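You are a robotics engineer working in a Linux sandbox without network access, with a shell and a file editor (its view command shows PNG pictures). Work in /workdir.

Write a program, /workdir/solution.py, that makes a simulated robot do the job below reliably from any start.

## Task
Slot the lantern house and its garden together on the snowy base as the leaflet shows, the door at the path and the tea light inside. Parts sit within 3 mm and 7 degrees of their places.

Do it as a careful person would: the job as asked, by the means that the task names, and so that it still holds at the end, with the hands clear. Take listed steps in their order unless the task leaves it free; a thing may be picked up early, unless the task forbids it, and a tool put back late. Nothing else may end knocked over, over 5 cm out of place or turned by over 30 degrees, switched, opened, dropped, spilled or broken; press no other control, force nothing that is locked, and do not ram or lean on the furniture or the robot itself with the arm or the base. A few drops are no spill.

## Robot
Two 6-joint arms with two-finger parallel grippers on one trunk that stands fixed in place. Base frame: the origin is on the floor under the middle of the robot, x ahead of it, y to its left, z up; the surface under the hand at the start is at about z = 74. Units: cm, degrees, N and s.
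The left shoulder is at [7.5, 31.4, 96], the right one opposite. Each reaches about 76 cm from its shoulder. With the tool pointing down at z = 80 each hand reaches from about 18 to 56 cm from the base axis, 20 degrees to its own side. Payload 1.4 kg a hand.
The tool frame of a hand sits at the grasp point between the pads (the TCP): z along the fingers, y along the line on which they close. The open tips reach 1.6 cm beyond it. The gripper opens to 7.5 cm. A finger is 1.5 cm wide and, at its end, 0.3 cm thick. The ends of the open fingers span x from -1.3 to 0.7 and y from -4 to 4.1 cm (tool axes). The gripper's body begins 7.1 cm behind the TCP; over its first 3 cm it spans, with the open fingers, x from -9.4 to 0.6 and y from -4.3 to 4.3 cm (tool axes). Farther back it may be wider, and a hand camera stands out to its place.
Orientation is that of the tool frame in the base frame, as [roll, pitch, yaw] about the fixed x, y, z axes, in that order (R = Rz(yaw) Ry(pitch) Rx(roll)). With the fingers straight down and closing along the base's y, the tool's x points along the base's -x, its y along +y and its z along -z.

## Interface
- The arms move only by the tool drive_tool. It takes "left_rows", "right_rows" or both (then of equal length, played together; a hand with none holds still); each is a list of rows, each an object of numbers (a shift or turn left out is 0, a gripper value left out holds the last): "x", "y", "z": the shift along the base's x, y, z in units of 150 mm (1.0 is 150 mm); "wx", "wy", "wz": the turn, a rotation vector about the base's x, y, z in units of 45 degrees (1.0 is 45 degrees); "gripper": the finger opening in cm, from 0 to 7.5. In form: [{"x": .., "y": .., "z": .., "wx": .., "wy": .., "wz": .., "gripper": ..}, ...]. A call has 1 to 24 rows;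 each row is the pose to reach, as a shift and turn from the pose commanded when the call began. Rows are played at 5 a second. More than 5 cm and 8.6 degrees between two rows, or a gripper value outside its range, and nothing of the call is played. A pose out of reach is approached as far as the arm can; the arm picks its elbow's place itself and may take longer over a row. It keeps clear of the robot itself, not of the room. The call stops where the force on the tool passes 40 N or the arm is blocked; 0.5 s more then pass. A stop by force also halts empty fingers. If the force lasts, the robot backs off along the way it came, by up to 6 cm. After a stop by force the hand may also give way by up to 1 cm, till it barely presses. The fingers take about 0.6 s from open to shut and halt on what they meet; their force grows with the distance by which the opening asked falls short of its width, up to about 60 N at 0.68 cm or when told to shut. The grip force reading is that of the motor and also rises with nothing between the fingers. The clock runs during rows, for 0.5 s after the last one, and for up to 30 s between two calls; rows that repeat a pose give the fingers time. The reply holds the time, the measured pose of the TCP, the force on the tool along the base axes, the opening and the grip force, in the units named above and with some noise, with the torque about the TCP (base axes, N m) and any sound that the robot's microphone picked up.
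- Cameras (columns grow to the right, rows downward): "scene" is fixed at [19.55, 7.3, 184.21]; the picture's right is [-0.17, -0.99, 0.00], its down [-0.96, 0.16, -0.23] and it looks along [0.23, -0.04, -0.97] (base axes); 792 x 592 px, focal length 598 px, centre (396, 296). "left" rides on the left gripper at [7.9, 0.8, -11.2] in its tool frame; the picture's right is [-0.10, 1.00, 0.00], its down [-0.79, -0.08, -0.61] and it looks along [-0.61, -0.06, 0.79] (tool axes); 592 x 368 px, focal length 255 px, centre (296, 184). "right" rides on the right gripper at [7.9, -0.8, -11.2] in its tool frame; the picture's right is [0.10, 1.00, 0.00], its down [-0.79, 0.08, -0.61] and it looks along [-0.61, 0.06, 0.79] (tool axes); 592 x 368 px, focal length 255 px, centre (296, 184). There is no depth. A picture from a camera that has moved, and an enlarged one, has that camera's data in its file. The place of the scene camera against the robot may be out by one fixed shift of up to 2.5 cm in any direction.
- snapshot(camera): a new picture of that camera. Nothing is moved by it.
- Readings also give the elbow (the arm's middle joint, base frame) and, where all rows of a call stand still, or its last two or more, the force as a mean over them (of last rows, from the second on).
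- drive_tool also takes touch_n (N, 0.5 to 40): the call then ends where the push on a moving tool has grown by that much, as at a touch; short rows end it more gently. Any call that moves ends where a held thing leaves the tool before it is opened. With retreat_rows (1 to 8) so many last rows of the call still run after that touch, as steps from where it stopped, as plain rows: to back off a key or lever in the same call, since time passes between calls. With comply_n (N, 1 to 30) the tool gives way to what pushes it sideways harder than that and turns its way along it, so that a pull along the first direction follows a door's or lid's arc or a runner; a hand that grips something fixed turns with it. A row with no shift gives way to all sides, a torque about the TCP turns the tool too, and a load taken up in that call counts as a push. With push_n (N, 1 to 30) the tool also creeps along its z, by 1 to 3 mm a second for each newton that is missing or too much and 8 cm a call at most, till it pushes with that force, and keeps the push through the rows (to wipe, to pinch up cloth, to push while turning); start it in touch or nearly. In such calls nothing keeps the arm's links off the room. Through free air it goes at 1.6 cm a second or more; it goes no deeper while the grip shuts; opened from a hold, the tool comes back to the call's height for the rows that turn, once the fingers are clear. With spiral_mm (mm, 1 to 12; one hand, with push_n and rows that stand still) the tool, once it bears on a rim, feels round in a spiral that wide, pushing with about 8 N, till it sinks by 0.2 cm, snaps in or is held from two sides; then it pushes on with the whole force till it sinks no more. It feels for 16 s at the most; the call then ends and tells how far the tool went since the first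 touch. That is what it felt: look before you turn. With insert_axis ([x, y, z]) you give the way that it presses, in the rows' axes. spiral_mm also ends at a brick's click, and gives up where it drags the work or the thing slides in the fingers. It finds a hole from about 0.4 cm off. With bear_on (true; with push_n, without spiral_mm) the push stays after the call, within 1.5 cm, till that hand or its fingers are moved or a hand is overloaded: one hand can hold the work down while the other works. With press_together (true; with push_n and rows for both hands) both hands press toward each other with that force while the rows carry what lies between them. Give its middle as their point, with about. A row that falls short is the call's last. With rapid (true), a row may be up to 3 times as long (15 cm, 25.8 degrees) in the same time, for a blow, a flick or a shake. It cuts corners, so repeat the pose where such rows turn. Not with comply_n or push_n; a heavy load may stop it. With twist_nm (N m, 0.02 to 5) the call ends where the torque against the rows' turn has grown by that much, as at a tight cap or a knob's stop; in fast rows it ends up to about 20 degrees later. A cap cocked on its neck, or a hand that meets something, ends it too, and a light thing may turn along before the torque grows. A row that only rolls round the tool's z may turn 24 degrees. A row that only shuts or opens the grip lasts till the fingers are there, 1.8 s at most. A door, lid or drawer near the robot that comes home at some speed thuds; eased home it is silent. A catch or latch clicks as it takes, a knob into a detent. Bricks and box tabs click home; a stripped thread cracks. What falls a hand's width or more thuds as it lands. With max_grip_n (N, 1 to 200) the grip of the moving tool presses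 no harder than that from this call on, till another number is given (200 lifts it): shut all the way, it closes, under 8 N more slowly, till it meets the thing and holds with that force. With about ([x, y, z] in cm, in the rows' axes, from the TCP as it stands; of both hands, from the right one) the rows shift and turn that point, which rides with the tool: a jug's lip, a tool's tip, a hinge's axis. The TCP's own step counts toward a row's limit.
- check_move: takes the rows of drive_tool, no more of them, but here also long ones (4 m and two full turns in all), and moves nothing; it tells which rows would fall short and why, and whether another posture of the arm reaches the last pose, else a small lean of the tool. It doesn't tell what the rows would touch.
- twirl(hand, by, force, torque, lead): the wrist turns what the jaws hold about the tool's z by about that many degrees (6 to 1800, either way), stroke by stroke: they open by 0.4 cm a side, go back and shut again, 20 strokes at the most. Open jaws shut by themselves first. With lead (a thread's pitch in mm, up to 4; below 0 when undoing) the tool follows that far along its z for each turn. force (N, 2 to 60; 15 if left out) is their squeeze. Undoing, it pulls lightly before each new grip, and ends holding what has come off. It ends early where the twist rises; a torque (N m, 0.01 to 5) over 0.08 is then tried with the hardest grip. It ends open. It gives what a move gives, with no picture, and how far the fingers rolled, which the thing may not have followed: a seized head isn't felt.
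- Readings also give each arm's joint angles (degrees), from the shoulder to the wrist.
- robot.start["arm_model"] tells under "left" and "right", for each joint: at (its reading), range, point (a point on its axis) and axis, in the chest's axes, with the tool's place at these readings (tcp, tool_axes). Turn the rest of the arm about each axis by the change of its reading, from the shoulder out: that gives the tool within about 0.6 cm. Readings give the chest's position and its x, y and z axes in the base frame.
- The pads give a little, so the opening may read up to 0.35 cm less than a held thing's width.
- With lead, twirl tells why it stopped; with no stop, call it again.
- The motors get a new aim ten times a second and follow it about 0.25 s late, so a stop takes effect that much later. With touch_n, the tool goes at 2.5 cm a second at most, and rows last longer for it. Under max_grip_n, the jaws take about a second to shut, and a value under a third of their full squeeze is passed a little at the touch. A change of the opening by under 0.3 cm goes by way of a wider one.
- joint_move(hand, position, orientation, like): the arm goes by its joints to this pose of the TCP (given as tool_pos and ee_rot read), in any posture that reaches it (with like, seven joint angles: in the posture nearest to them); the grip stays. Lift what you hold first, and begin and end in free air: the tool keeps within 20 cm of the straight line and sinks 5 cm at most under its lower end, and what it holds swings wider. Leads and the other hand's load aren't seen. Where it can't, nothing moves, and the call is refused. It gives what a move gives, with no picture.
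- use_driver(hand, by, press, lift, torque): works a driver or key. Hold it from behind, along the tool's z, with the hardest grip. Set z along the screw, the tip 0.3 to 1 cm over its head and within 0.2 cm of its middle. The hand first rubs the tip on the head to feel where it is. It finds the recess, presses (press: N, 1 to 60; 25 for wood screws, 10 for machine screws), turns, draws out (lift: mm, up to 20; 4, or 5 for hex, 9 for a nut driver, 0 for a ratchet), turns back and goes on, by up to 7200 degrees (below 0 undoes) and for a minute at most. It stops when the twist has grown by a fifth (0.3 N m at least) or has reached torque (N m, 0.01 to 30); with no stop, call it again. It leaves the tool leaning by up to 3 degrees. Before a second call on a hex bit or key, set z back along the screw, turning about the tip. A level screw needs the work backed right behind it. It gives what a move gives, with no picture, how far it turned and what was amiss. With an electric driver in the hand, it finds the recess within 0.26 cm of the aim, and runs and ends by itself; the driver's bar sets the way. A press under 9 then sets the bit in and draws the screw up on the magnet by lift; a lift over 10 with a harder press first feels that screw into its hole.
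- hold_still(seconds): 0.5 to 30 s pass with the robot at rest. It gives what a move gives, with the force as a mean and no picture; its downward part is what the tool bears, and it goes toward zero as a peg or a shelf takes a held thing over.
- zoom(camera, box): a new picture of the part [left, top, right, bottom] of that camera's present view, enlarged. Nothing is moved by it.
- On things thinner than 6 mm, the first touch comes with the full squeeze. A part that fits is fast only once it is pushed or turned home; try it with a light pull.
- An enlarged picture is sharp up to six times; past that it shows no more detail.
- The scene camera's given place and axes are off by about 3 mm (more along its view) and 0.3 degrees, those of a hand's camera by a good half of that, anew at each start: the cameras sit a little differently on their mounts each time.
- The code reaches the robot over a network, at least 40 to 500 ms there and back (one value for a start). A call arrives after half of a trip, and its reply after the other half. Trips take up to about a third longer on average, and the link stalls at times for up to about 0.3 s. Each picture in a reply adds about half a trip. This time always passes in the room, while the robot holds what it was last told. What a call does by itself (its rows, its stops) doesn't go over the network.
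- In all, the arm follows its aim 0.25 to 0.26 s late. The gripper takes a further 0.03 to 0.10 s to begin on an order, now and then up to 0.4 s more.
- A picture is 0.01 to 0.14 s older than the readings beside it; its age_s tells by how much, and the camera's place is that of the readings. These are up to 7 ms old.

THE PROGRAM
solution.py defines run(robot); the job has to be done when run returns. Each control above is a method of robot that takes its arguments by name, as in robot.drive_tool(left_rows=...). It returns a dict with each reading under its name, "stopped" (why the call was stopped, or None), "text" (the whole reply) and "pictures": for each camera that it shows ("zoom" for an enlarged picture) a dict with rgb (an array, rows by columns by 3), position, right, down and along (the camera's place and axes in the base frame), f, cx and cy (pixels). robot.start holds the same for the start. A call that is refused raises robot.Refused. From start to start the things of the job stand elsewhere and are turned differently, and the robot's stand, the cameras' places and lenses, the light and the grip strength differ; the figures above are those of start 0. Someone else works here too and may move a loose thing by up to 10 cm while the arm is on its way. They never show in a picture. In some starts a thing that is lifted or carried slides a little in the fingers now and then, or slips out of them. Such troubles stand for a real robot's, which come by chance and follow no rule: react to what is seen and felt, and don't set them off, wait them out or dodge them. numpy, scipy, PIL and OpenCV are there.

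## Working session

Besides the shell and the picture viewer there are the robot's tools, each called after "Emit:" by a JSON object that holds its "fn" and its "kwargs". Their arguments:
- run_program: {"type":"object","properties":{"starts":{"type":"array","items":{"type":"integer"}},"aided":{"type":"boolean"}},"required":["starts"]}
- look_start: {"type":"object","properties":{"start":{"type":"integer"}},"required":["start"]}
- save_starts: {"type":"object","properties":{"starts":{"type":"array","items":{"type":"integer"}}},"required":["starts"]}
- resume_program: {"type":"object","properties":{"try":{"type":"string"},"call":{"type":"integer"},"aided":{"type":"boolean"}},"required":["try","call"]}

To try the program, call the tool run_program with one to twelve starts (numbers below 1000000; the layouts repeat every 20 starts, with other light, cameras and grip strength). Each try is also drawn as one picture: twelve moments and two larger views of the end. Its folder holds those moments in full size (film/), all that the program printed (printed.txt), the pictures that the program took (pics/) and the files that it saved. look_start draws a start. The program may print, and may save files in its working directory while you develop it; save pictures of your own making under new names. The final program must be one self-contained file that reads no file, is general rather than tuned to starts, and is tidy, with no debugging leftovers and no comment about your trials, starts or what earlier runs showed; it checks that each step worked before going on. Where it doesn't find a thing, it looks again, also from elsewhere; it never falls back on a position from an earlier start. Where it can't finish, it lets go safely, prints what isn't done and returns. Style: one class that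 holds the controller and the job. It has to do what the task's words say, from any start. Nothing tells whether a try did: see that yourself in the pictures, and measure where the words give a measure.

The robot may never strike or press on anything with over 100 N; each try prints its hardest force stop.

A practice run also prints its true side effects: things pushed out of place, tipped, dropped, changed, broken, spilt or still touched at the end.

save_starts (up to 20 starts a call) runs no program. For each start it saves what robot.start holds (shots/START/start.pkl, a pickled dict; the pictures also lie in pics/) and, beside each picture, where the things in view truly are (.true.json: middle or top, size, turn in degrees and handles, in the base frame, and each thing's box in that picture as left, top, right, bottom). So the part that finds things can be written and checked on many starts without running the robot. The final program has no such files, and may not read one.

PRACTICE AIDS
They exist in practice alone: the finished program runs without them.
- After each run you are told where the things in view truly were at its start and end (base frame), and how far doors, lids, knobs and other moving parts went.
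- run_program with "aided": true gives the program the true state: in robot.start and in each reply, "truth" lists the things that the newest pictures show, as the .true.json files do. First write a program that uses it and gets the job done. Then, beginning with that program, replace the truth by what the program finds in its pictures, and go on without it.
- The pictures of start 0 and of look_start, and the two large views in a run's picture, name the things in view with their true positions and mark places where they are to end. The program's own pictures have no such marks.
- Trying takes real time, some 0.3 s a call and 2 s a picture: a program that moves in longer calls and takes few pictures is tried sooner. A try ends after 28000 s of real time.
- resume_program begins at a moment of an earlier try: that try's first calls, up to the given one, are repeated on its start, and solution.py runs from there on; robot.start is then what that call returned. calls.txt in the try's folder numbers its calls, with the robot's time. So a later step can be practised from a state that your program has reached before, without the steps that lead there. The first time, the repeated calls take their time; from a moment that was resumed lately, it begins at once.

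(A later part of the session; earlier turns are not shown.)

```bash
cd /workdir && wc -l src/*.py && ls runs | tail -30 && ls dev
```

```text
   166 src/a_geometry.py
   270 src/b_models.py
   505 src/c_vision.py
   171 src/d_job.py
   512 src/e_control.py
   465 src/f_handling.py
    11 src/g_run.py
  2100 total
020_start46
021_start46
022_start57
023_start60
023_start61
023_start62
023_start63
023_start64
023_start65
023_start66
023_start67
023_start68
023_start69
023_start70
023_start71
024_start63
025_start72
025_start73
025_start75
025_start76
025_start78
025_start79
026_start74
026_start77
026_start80
026_start81
026_start84
026_start89
__pycache__
base0.py
brief.sh
col.py
collect.py
det.py
ed.py
err7.py
err7b.py
f.sh
fall.py
fall.sh
fall2.py
fallen
fing.py
fing2.py
fing3.py
fitarm.py
hooks.py
lost.py
lost.sh
lost2.py
make.sh
near.py
off.py
outl.py
outl2.py
ov.py
pa.sh
plan_all.py
poses_023.pk
prof.py
pv.py
raw.py
raw2.py
reg.py
reg.sh
reg7.py
reg_007_start15.pkl
reg_007_start22.pkl
reg_007_start44.pkl
reg_007_start7.pkl
regcmp.py
run_drop.py
run_steps.py
run_survey.py
run_x.py
shade.py
sig.py
sim.py
step7.py
tall.py
tall2.py
tri.py
troof.py
troof2.py
tune.py
v.py
vis.py
why.py
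```

```bash
cd /workdir && cat src/c_vision.py
```

```text
# --------------------------------------------------------------------------------------- vision

OPPONENT = np.array([[0.2, 0.2, 0.2], [1, -1, 0], [-0.35, -0.35, 0.7]], np.float32).T
HALF_SHADE = 0.65


def thing(name, model=None, pose=None, parent=None):
    """A frame in the world, with or without a shape. Its pose counts from its parent."""
    pose = np.eye(4) if pose is None else pose
    return Record(name=name, shape=model, pose=pose, parent=parent, share=0.0, amount=0.0, flat=False, known=True)


def world(item):
    return item.pose if item.parent is None else world(item.parent) @ item.pose


def rides_on(item, carrier):
    return item is carrier or (item.parent is not None and rides_on(item.parent, carrier))


def present(item):
    return item.known and (item.parent is None or present(item.parent))


def among(item, things):
    return any(item is other for other in things)


def camera_pose(picture):
    pose = shift(*picture['position'])
    axes = np.array([picture['right'], picture['down'], picture['along']], float).T
    pose[:3, :3] = Rotation.from_matrix(axes).as_matrix()
    return pose


def make_view(picture, camera):
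    rgb = np.asarray(picture['rgb'], np.float32)
    return Record(camera=camera, f=picture['f'], centre=np.array([picture['cx'], picture['cy']], float), rgb=rgb,
                  size=np.array(rgb.shape[1::-1]), image=cv2.GaussianBlur(rgb @ OPPONENT, (0, 0), 0.7),
                  slopes={}, enlarged=None, screens=[])


def frozen(view, screens):
    """The view as it stays when the camera has moved on, with the screens that stood in it."""
    camera, *screens = [thing(item.name, item.shape, world(item)) for item in [view.camera] + screens]
    return Record(**{**vars(view), 'camera': camera, 'screens': screens})


def to_pixels(view, points):
    """Points in the camera's axes as pixels."""
    return view.centre + view.f * points[..., :2] / np.maximum(points[..., 2:], 0.5)


def project(view, points):
    return to_pixels(view, apply(inv(world(view.camera)), points))


def rays(view, pixels):
    """Directions in the camera's axes, of depth 1."""
    return np.concatenate([(pixels - view.centre) / view.f, np.ones(pixels.shape[:-1] + (1,))], -1)


def on_level(view, pixels, z):
    """Where the pixels' rays meet a horizontal plane."""
    pose = world(view.camera)
    directions = rays(view, np.asarray(pixels, float)) @ pose[:3, :3].T
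    return pose[:3, 3] + directions * (z - pose[2, 3]) / np.minimum(directions[..., 2:], -1e-3)


def cast(view, things, pixels):
    """Depth, thing and shaded colour that the model shows at these pixels. Little light falls on low, upright faces."""
    (x, y, _), camera = rays(view, pixels).T.astype(np.float32, order='C'), inv(world(view.camera))
    depth, owner = np.full(len(pixels), np.inf, np.float32), np.full(len(pixels), -1)
    colour, upward = np.tile(np.array(OAK, float), (len(pixels), 1)), np.ones(len(pixels))

    def within(low, high, some):
        return (x[some] > low[0]) & (x[some] < high[0]) & (y[some] > low[1]) & (y[some] < high[1]) & (depth[some] > low[2])

    for index, item in enumerate(things + view.screens):
        model, pose = item.shape, camera @ world(item)
        seen = apply(pose, model.points).T.astype(np.float32)
        seen[:2] /= np.maximum(seen[2], 0.1)
        low, high = seen.min(1), seen.max(1)
        low[:2, low[2] < 0.5], high[:2, low[2] < 0.5], low[2, high[2] < 0.5] = -np.inf, np.inf, np.inf
        near = np.flatnonzero(within(low.min(1), high.max(1), slice(None)))
        if not len(near):
            continue
        piece, ray = np.nonzero(within(low[..., None], high[..., None], near))
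        (a, b, c, d), ray = (model.planes @ inv(pose)).T.astype(np.float32).take(piece, 2), near[ray]
        slope = a * x[ray] + b * y[ray] + c
        reach = -d / np.where(slope == 0, 1e-9, slope)
        entry = np.where(slope < 0, reach, -np.inf)
        enter, leave = entry.max(0), np.where(slope < 0, np.inf, reach).min(0)
        hit = np.flatnonzero((enter > 0.5) & (enter < np.minimum(leave, depth[ray])))
        hit = hit[np.argsort(-enter[hit])]
        piece, face, ray = piece[hit], entry[:, hit].argmax(0), ray[hit]
        depth[ray], owner[ray], colour[ray] = enter[hit], index, model.colours[piece, face]
        upward[ray] = (model.planes[..., :3] @ world(item)[2, :3])[piece, face]
    height = apply(world(view.camera), rays(view, pixels) * np.minimum(depth, 200)[:, None])[:, 2]
    sidelight = 0.28 + 0.08 * height.clip(0, 4)
    return depth, owner, colour * (sidelight + (1 - sidelight) * upward.clip(0))[:, None]


def edge_on(view, item):
    way = (inv(world(item)) @ world(view.camera))[:3, 3] - item.shape.centre
    return item.flat and abs(way[1]) < 0.2 * norm(way)


def edge_samples(view, things, wanted, spacing=7.0):
    """Points on the wanted things' visible edges, with the change of colour to expect across them.
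    Between faces of one colour the light decides which is the brighter, so the change may go either way."""
    camera, found = inv(world(view.camera)), []
    for index, item in enumerate(things):
        if not among(item, wanted):
            continue
        pose = camera @ world(item)
        ends = item.shape.edges
        pieces = np.ceil(norm(ends[:, 1] - ends[:, 0], axis=1) / 3).astype(int)
        edge = np.repeat(np.arange(len(ends)), pieces)
        rank = np.arange(len(edge)) - np.repeat(np.cumsum(pieces) - pieces, pieces)
        span = (ends[edge, 1] - ends[edge, 0]) / pieces[edge, None]
        start = ends[edge, 0] + span * rank[:, None]
        a, b = apply(pose, start), apply(pose, start + span)
        line = to_pixels(view, b) - to_pixels(view, a)
        length = norm(line, axis=1)
        count = np.where((np.minimum(a[:, 2], b[:, 2]) > 3) & (length > 2.5), np.ceil(length / spacing), 0).astype(int)
        edge = np.repeat(np.arange(len(start)), count)
        along = (np.arange(len(edge)) - np.repeat(np.cumsum(count) - count, count) + 0.5) / count[edge]
        points = start[edge] + span[edge] * along[:, None]
        seen = apply(pose, points)
        pixels = to_pixels(view, seen)
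        keep = ((pixels > 3) & (pixels < view.size - 3)).all(1)
        if view.enlarged is not None:
            keep &= ((pixels < view.enlarged[:2]) | (pixels > view.enlarged[2:])).any(1)
        normal = line[edge, ::-1] * (1, -1) / length[edge, None]
        weight = np.minimum(length[edge] / count[edge] / spacing, 1)
        found.append(np.c_[np.full(len(edge), index), points, pixels, normal, seen[:, 2], weight][keep])
    rows = np.vstack(found) if found else np.zeros((0, 10))
    cell = np.c_[rows[:, 0], np.floor(rows[:, 4:6] / 1.5), np.round(abs(rows[:, 6]) * 4), np.floor(rows[:, 8] * 2)]
    rows = rows[np.unique(cell, axis=0, return_index=True)[1]]
    rows = rows[cast(view, things, rows[:, 4:6])[0] > rows[:, 8] - 0.06]
    beside = rows[:, 4:6] + np.array([-1.3, -0.4, 0.4, 1.3])[:, None, None] * rows[:, 6:8]
    depth, owner, colour = (a.reshape((4, len(rows)) + a.shape[1:]) for a in cast(view, things, beside.reshape(-1, 2)))
    contrast = (colour[2] + colour[3] - colour[0] - colour[1]) / 2 @ OPPONENT
    masked = ((owner != rows[:, 0]) & (depth < rows[:, 8] - 0.5)).any(0)
    either = (colour_angle(colour, colour[0]) < 0.01).all(0)
    outline = np.ptp(np.minimum(depth[1:3], 200), axis=0) > 0.4
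    keep = ((norm(contrast, axis=1) > 9) | either & outline) & (owner == rows[:, 0]).any(0) & ~masked
    contrast[either] = np.maximum(abs(contrast[either]), (25, 0, 0))
    rows = rows[keep]
    trusted = np.array([not edge_on(view, item) for item in things])[rows[:, 0].astype(int)]
    return Record(owner=rows[:, 0].astype(int), points=rows[:, 1:4], pixels=rows[:, 4:6], normal=rows[:, 6:8],
                  depth=rows[:, 8], weight=rows[:, 9], contrast=contrast[keep], either=either[keep], trusted=trusted)


def sample_image(image, pixels):
    flat = (pixels.reshape(-1, pixels.shape[-2], 2) - 0.5).astype(np.float32)
    values = cv2.remap(image, flat[..., 0], flat[..., 1], cv2.INTER_LINEAR, borderMode=cv2.BORDER_REPLICATE)
    return values.reshape(pixels.shape[:-1] + (-1,))


def likeness(change, contrast, either):
    """How strong a change of colour is in the expected way, and from 0 to 1 how well it agrees."""
    size = norm(contrast, axis=-1)
    along = (change * contrast).sum(-1) / size
    along = np.maximum(along, -along * either)
    return along, along / (along + 0.25 * size + 3) * (along / (norm(change, axis=-1) + 1e-3)) ** 2


def edge_peaks(view, samples, reach):
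    """The likeliest edges across each sample: their offsets in pixels and their merits."""
    steps = np.arange(-reach - 2, reach + 3.0)
    line = samples.pixels[:, None] + steps[:, None] * samples.normal[:, None]
    tangent = samples.normal[:, None, ::-1] * (1, -1)
    profile = sum(sample_image(view.image, line + k * tangent) for k in (-1.5, 0, 1.5)) / 3
    change = (profile[:, 2:] - profile[:, :-2]) * 1.5
    strength, merit = likeness(change, samples.contrast[:, None], samples.either[:, None])
    before, here, after = strength[:, :-2], strength[:, 1:-1], strength[:, 2:]
    merit = merit[:, 1:-1] * ((here >= before) & (here > after))
    offset = steps[2:-2] + np.clip(0.5 * (before - after) / np.minimum(before - 2 * here + after, -1e-6), -0.5, 0.5)
    best = np.argsort(-merit, axis=1)[:, :4]
    return np.take_along_axis(offset, best, 1), np.take_along_axis(merit, best, 1)


def placed(things, samples):
    poses = np.array([world(item) for item in things])[samples.owner]
    return np.einsum('nij,nj->ni', poses[:, :3, :3], samples.points) + poses[:, :3, 3]


def carried(view, things, samples, item):
    """For each sample: 1 if it moves with the frame, -1 if the camera does, 0 if both or neither."""
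    riders = np.array([rides_on(other, item) for other in things], float)
    return riders[samples.owner] - rides_on(view.camera, item)


def freedom(item, spread, pivot=None):
    """How far a frame may be off, in the pivot's axes: standard deviations of its shift and turn, or a covariance."""
    pivot = np.eye(4) if pivot is None else inv(world(item)) @ pivot
    root = np.linalg.cholesky(spread) if np.ndim(spread) == 2 else np.diag(np.maximum(spread, 1e-3))
    return Record(item=item, pivot=tidy(pivot), root=root, expected=item.pose @ pivot)


def nudge(free, step):
    free.item.pose = tidy(free.item.pose @ free.pivot @ from_vector(step) @ inv(free.pivot))


def poses_of(freedoms):
    return [(free.item, free.item.pose) for free in freedoms]


def restore(poses):
    for item, pose in poses:
        item.pose = pose


def linearised(view, things, samples, freedoms):
    """How far each sample has moved across its edge, and the derivative by the frames' poses."""
    points, camera = placed(things, samples), world(view.camera)
    seen = apply(inv(camera), points)
    moved = ((to_pixels(view, seen) - samples.pixels) * samples.normal).sum(1)
    pull = np.c_[samples.normal, -(samples.normal * seen[:, :2]).sum(1) / seen[:, 2]] * (view.f / seen[:, 2:])
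    columns = []
    for free in freedoms:
        pose = world(free.item) @ free.pivot
        way = pull @ camera[:3, :3].T @ pose[:3, :3]
        lever = np.radians(np.cross(apply(inv(pose), points), way))
        columns.append(np.c_[way, lever] * carried(view, things, samples, free.item)[:, None])
    return moved, np.hstack(columns)


def refine(views, things, wanted, freedoms, reaches=(10, 4)):
    """Fits the free frames to the edges. Notes on each wanted thing the amount of its edges in view and the
    share that agree. Returns the covariance of the frames."""
    root = block_diag(*[free.root for free in freedoms])
    stiffness = np.linalg.inv(root @ root.T)
    for reach in reaches:
        sets = [(view, edge_samples(view, things, wanted)) for view in views]
        sets = [(view, samples, *edge_peaks(view, samples, reach)) for view, samples in sets if len(samples.owner)]
        for width in np.r_[np.geomspace(reach * 0.6, 1.0, 7), 1.0]:
            normal = stiffness
            gradient = -stiffness @ np.concatenate([to_vector(inv(free.expected) @ free.item.pose @ free.pivot)
                                                    for free in freedoms])
            agree, total = np.zeros(len(things)), np.zeros(len(things))
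            for view, samples, offsets, merits in sets:
                moved, jacobian = linearised(view, things, samples, freedoms)
                noise = np.hypot(0.7, 0.012 * view.f / samples.depth)
                loose = norm(jacobian @ root, axis=1)
                scale = np.hypot(noise, np.minimum(width, 2 * loose))[:, None]
                miss = offsets - moved[:, None]
                votes = merits ** 2 / (1 + (miss / scale) ** 2 / 2) ** 2
                best = votes.argmax(1)[:, None]
                miss, vote, merit = (np.take_along_axis(a, best, 1)[:, 0] for a in (miss, votes, merits))
                weight = vote * samples.weight * samples.trusted / noise ** 2
                normal = normal + jacobian.T @ (jacobian * weight[:, None])
                gradient += jacobian.T @ (weight * miss)
                good = (merit > 0.25) & (abs(miss) < 1 + noise)
                agree += np.bincount(samples.owner, samples.weight * good, len(things))
                total += np.bincount(samples.owner, samples.weight, len(things))
            for free, change in zip(freedoms, np.linalg.solve(normal, gradient).reshape(-1, 6)):
                nudge(free, change)
    for item, good, amount in zip(things, agree, total):
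        if among(item, wanted):
            item.share, item.amount = good / max(amount, 1e-6), amount
    return np.linalg.inv(normal)


def slopes(view, blur):
    if blur not in view.slopes:
        smooth = cv2.GaussianBlur(view.image, (0, 0), blur)
        view.slopes[blur] = [np.ascontiguousarray(g * 2.5 * blur, np.float32) for g in np.gradient(smooth, axis=(1, 0))]
    return view.slopes[blur]


def search(view, things, wanted, free, count=500):
    """Moves one frame, within its freedom, to where the edges agree best. Returns their mean likeness."""
    samples = edge_samples(view, things, wanted)
    sign = carried(view, things, samples, free.item)
    chosen = RANDOM.permutation(np.flatnonzero(sign * samples.trusted))
    chosen = chosen[np.argsort(-samples.weight[chosen] * RANDOM.uniform(0.2, 1, len(chosen)))[:240]]
    if len(chosen) < 6:
        return 0.0
    pose = world(free.item) @ free.pivot
    points, to_camera = apply(inv(pose), placed(things, samples)[chosen]), inv(world(view.camera)) @ pose
    normal, contrast = samples.normal[chosen].astype(np.float32), samples.contrast[chosen].astype(np.float32)
    jacobian = linearised(view, things, samples, [free])[1][chosen] @ free.root
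    stretch, axes = np.linalg.eigh(jacobian.T @ jacobian / len(chosen))
    stretch = np.sqrt(np.maximum(stretch, 1e-9))
    width, best = stretch.max(), np.zeros((1, 6))
    while True:
        steps = RANDOM.normal(size=(count, 6)) * np.minimum(1, width / stretch) @ axes.T
        steps[:len(best)] = 0
        tries = best[np.arange(count) % len(best)] + steps
        moves = from_vector(tries @ free.root.T)
        pixels = to_pixels(view, apply(to_camera @ (moves if sign[chosen[0]] > 0 else inv(moves)), points))
        across, down = slopes(view, 2.0 ** int(np.clip(np.log2(width / 2), 0, 3)))
        change = sample_image(across, pixels) * normal[:, :1] + sample_image(down, pixels) * normal[:, 1:]
        inside = ((pixels > 0) & (pixels < view.size)).all(-1)
        merit = np.where(inside, likeness(change, contrast, samples.either[chosen])[1], 0.12).mean(1)
        merit -= 0.002 * (tries ** 2).sum(1)
        best = tries[np.argsort(-merit)[:12]]
        if width < 2.5:
            nudge(free, free.root @ best[0])
            return merit.max()
        width /= 1.8


def colour_angle(a, b):
    cos = (a * np.asarray(b, float)).sum(-1) / (norm(a, axis=-1) * norm(b, axis=-1) + 1e-6)
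    return np.arccos(np.clip(cos, -1, 1))


def balance(view):
    """The factors that give the board its usual colour."""
    rgb = view.rgb[::2, ::2].reshape(-1, 3)
    board = colour_angle(rgb, TEAL) < 0.12
    return TEAL / np.median(rgb[board], 0) if board.sum() > 200 else 1


def balanced_colours(view):
    """Every other pixel with its colour."""
    rgb = cv2.resize(view.rgb, None, fx=0.5, fy=0.5, interpolation=cv2.INTER_AREA)
    pixels = np.indices(rgb.shape[:2])[::-1].reshape(2, -1).T * 2 + 1.0
    return pixels, rgb.reshape(-1, 3) * balance(view)


def spot_map(points, weights, cell=0.5, half=110):
    """Sums the weights on a level grid; returns it with the coordinate of each row and column."""
    edges = np.arange(-half, half + cell, cell)
    grid = np.histogram2d(points[:, 0], points[:, 1], (edges, edges), weights=weights)[0]
    return grid.astype(np.float32), edges[:-1] + cell / 2


def fit_board(view, free):
    """Moves the frame that carries the camera till the board's colour lies on the board and the table's beside it."""
    pixels, rgb = balanced_colours(view)
    size = view.size[::-1] // 2
    teal, oak = (ndimage.binary_opening(((colour_angle(rgb, colour) < limit) & (rgb.sum(1) > 120)).reshape(size),
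                                        iterations=2) for colour, limit in ((TEAL, 0.12), (OAK, 0.07)))
    if teal.sum() < 1500:
        return
    hull = cv2.convexHull(np.argwhere(teal)[:, ::-1].astype(np.int32))
    inside = cv2.fillConvexPoly(np.zeros(size, np.uint8), hull, 1) > 0
    outline = inside & ~ndimage.binary_erosion(inside)
    on_edge = ndimage.binary_dilation(teal) & ndimage.binary_dilation(oak & ~inside, iterations=4)
    pixels, on_edge, start = pixels[outline.ravel()], on_edge[outline], free.item.pose

    def misses(step):
        free.item.pose = start
        nudge(free, free.root @ step)
        outside = (abs(on_level(view, pixels, 0)[:, :2]) - BOARD_HALF).max(1)
        return np.r_[np.where(on_edge, outside, np.maximum(outside, 0)), 0.3 * step]

    rough = least_squares(misses, np.zeros(6), loss='soft_l1').x
    misses(least_squares(misses, rough, loss='cauchy', f_scale=0.4).x)


def colour_gap(a, b):
    """How unlike two colours are; shade counts for little."""
    return np.hypot(colour_angle(a, b), 0.1 * np.log((norm(a, axis=-1) + 1) / norm(b, axis=-1)))


def sightings(view, things, item):
    """Patches of the item's colours that the known things don't account for: their middles and their areas."""
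    pixels, rgb = balanced_colours(view)
    own = np.min([colour_gap(rgb, HALF_SHADE * np.array(colour)) for colour in item.colours], 0)
    pixels, rgb, own = pixels[own < 0.12], rgb[own < 0.12], own[own < 0.12]
    _, owner, expected = cast(view, things, pixels)
    level, width = min(item.shape.size) / 2, max(item.shape.size) / 1.5
    points = on_level(view, pixels, level)[(own + 0.02 < colour_gap(rgb, expected)) & (owner < len(things))]
    grid, axis = spot_map(points, (2 * norm(points - world(view.camera)[:3, 3], axis=1) / view.f) ** 2)
    patch = (cv2.GaussianBlur(grid, (0, 0), width) - cv2.GaussianBlur(grid, (0, 0), 2 * width)) * 2 * np.pi * width ** 2
    peaks = np.argwhere((patch == ndimage.maximum_filter(patch, 7)) & (patch > 0.03 * width ** 2))
    return np.c_[axis[peaks], np.full(len(peaks), level)], patch[tuple(peaks.T)]


def middle(item):
    return apply(world(item), [item.shape.centre])[0]


def corners_of(item):
    return apply(world(item), item.shape.corners)


def resting(model, pose):
    """The shape turned as in the pose, with its middle over the origin and its lowest point on it."""
    return shift(*-apply(pose, [model.centre])[0, :2], -apply(pose, model.corners)[:, 2].min()) @ pose


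def lying(item, spot, yaw, rest):
    """The item's pose when it rests on the ground with its middle over the spot."""
    return planar(*spot[:2], ground(np.asarray(spot)), yaw) @ resting(item.shape, rest)


def settled(item):
    """The pose into which the item falls when it is let go on level ground."""
    turned = min((world(item) @ inv(rest) for rest in item.rests), key=tilt_of)
    return lying(item, middle(item), yaw_of(turned), inv(turned) @ world(item))


def upright_freedom(item, slide, rise, rock, spin):
    return freedom(item, [slide, slide, rise, rock, rock, spin], shift(*middle(item)))


def evidence(item):
    return item.amount * (2 * item.share - 1)


def colour_clue(view, things, model, spot):
    """The view round a spot, at five pixels a cm: how deep the known things lie, and how strongly each pixel speaks
    for each of the model's colours rather than for them, sharp and blurred."""
    half, distance = int(3 * max(model.size)) + 20, apply(inv(world(view.camera)), [spot])[0, 2]
    scale, middle_pixel = 5 * max(distance, 5) / view.f, project(view, [spot])[0]
    clue = Record(camera=view.camera, screens=view.screens, f=view.f * scale, centre=(view.centre - middle_pixel) * scale + half)
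    grid = np.indices((2 * half, 2 * half))[::-1].transpose(1, 2, 0) + 0.5
    pixels = (grid - half) / scale + middle_pixel
    rgb = sample_image(view.rgb, pixels) * balance(view)
    depth, owner, expected = (a.reshape(grid.shape[:2] + a.shape[1:]) for a in cast(clue, things, grid.reshape(-1, 2)))
    shown = ((pixels > 0) & (pixels < view.size) & (abs(grid - half) < half - 1)).all(-1)
    known = ndimage.maximum_filter(np.exp(-(colour_gap(rgb, expected) / 0.09) ** 2), 3)
    own = np.exp(-(colour_gap(rgb, HALF_SHADE * model.dots.palette[:, None, None]) / 0.09) ** 2)
    odds = np.log((own + 0.05) / (known + 0.15)).clip(-1.5, 1.5).astype(np.float32) * (owner < len(things))
    clue.depth, clue.odds = np.where(shown, depth, 0), [ndimage.gaussian_filter(odds, (0, blur, blur)) for blur in (0, 2)]
    return clue


def colour_merit(clues, model, poses, rough=False):
    """For each pose, the odds summed over what is seen of the model, and that area."""
    some, total, area = slice(None, None, 1 + rough), 0, 0
    points, normals, tones = model.dots.points[some], model.dots.normals[some], model.dots.tones[some]
    for clue in clues:
        relative = inv(world(clue.camera)) @ poses
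        x, y, z = relative[:, :3].transpose(1, 0, 2).astype(np.float32) @ np.c_[points, np.ones(len(points))].T.astype(np.float32)
        z = np.maximum(z, 1)
        column, row = ((at + clue.f * a / z).clip(0, len(clue.depth) - 1).astype(np.int16) for at, a in zip(clue.centre, (x, y)))
        facing = np.maximum(inv(relative)[:, :3, 3] @ normals.T - (points * normals).sum(1), 0)
        weight = facing / z ** 3 * (z < clue.depth[row, column] + 0.4) * (clue.f / 5) ** 2 * model.dots.area * some.step
        total, area = total + (weight * clue.odds[rough][tones, row, column]).sum(1), area + weight.sum(1)
    return total, area


def likely_poses(clues, item, spot, floor):
    """A few poses near the spot, in any turn, in which the item covers what has its colours and keeps above the floor."""
    model, count = item.shape, 16000
    eye, centre = world(clues[-1].camera)[:3, 3], shift(*model.centre)
    rocks = from_vector(RANDOM.normal(size=(count, 6)) * RANDOM.choice([3, 12, 40, 200], (count, 1)) * [0, 0, 0, 1, 1, 0])
    turns = turn('z', RANDOM.uniform(0, 360, count)) @ rocks @ RANDOM.choice(item.rests, count) @ inv(centre)
    heights = ground(spot) + RANDOM.choice([0, 0, 0.8, BASE_HEIGHT], count) - apply(turns, model.corners)[..., 2].min(1)
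    places = eye + np.outer((heights - eye[2]) / (spot[2] - eye[2]), spot - eye)
    poses = shift(*(places + RANDOM.normal(size=(count, 3)) * [1, 1, 0] * max(model.size) / 6).T) @ turns

    def merit(tries, rough):
        corners = apply(tries, model.corners)
        above = (corners[..., 2] - floor(corners)).min(1)
        total, area = colour_merit(clues, model, tries, rough)
        return total - (area + 5) * np.maximum(0.1 * above, -above)

    merits = merit(poses, True)
    for keep, spread in ((300, 0.8), (200, 0.6), (100, 0.45), (60, 0.3), (40, 0.2), (30, 0.12)):
        steps = RANDOM.normal(size=(6000, 6)) * spread * np.repeat([1, 100 / max(model.size)], 3)
        steps[::6000 // keep] = 0
        tries = poses[np.argsort(-merits)[:keep], None] @ (centre @ from_vector(steps) @ inv(centre)).reshape(keep, -1, 4, 4)
        merits = merit(tries.reshape(-1, 4, 4), spread > 0.4).reshape(keep, -1)
        poses, merits = tries[np.arange(keep), merits.argmax(1)], merits.max(1)
    best = []
    for pose in poses[np.argsort(-merits)]:
        twins = apply(pose @ turn('z', np.array([0, 180 * item.flat])), model.skin)
        if all(norm(twins - apply(other, model.skin), axis=2).mean(1).min() > 0.7 for other in best):
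            best.append(pose)
    return best[:8]


def recognise(views, clues, things, item, poses, rise, rock):
    """Tries the item near each of the poses and leaves it in the one that fits best, by edges and by colours.
    Returns how sure that is; at about 1 there is no doubt."""
    slide, things, trials, fits = 0.25 + 0.1 * max(item.shape.size), things + [item], [], []
    for item.pose in poses:
        trials.append((search(views[-1], things, [item], upright_freedom(item, slide, rise, rock, 10), 200), item.pose))
    for _, item.pose in sorted(trials, key=lambda trial: -trial[0])[:5]:
        search(views[-1], things, [item], upright_freedom(item, slide / 3, rise, rock, 4), 300)
        refine(views, things, [item], [upright_freedom(item, 0.5, rise, rock, 5)], (6, 4))
        (merit,), (area,) = colour_merit(clues, item.shape, item.pose[None])
        fits.append((evidence(item) + 2 * merit, item.pose, item.share, item.amount, merit / (area + 1)))
    _, item.pose, item.share, item.amount, tint = max(fits, key=lambda fit: fit[0])
    return (item.share + 0.2 * min(tint, 1)) * (item.amount > 45)


def compare_twin(view, things, item):
    """Weighs the item's pose against the turned one that looks nearly the same, and keeps the likelier."""
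    fits, start = [], item.pose
    for yaw in (0, item.twin):
        item.pose = start @ turn('z', yaw)
        search(view, things, [item], upright_freedom(item, 0.3, 0.15, 2, 3), 300)
        refine([view], things, [item], [upright_freedom(item, 0.4, 0.2, 2, 3)], (6, 4))
        fits.append((evidence(item), item.pose, item.share, item.amount))
    lead = item.lead + fits[0][0] - fits[1][0]
    item.lead, (_, item.pose, item.share, item.amount) = abs(lead), fits[int(lead < 0)]


def zoom_box(view, points):
    """The part of the picture, in its own proportions, that holds the points."""
    pixels = project(view, points).clip(0, view.size)
    size = view.size * np.clip(((pixels.max(0) - pixels.min(0) + 16) / view.size).max(), 1 / 5.5, 0.6)
    corner = np.clip((pixels.max(0) + pixels.min(0) - size) / 2, 0, view.size - size)
    return [int(value) for value in (*corner, *(corner + size))]
```

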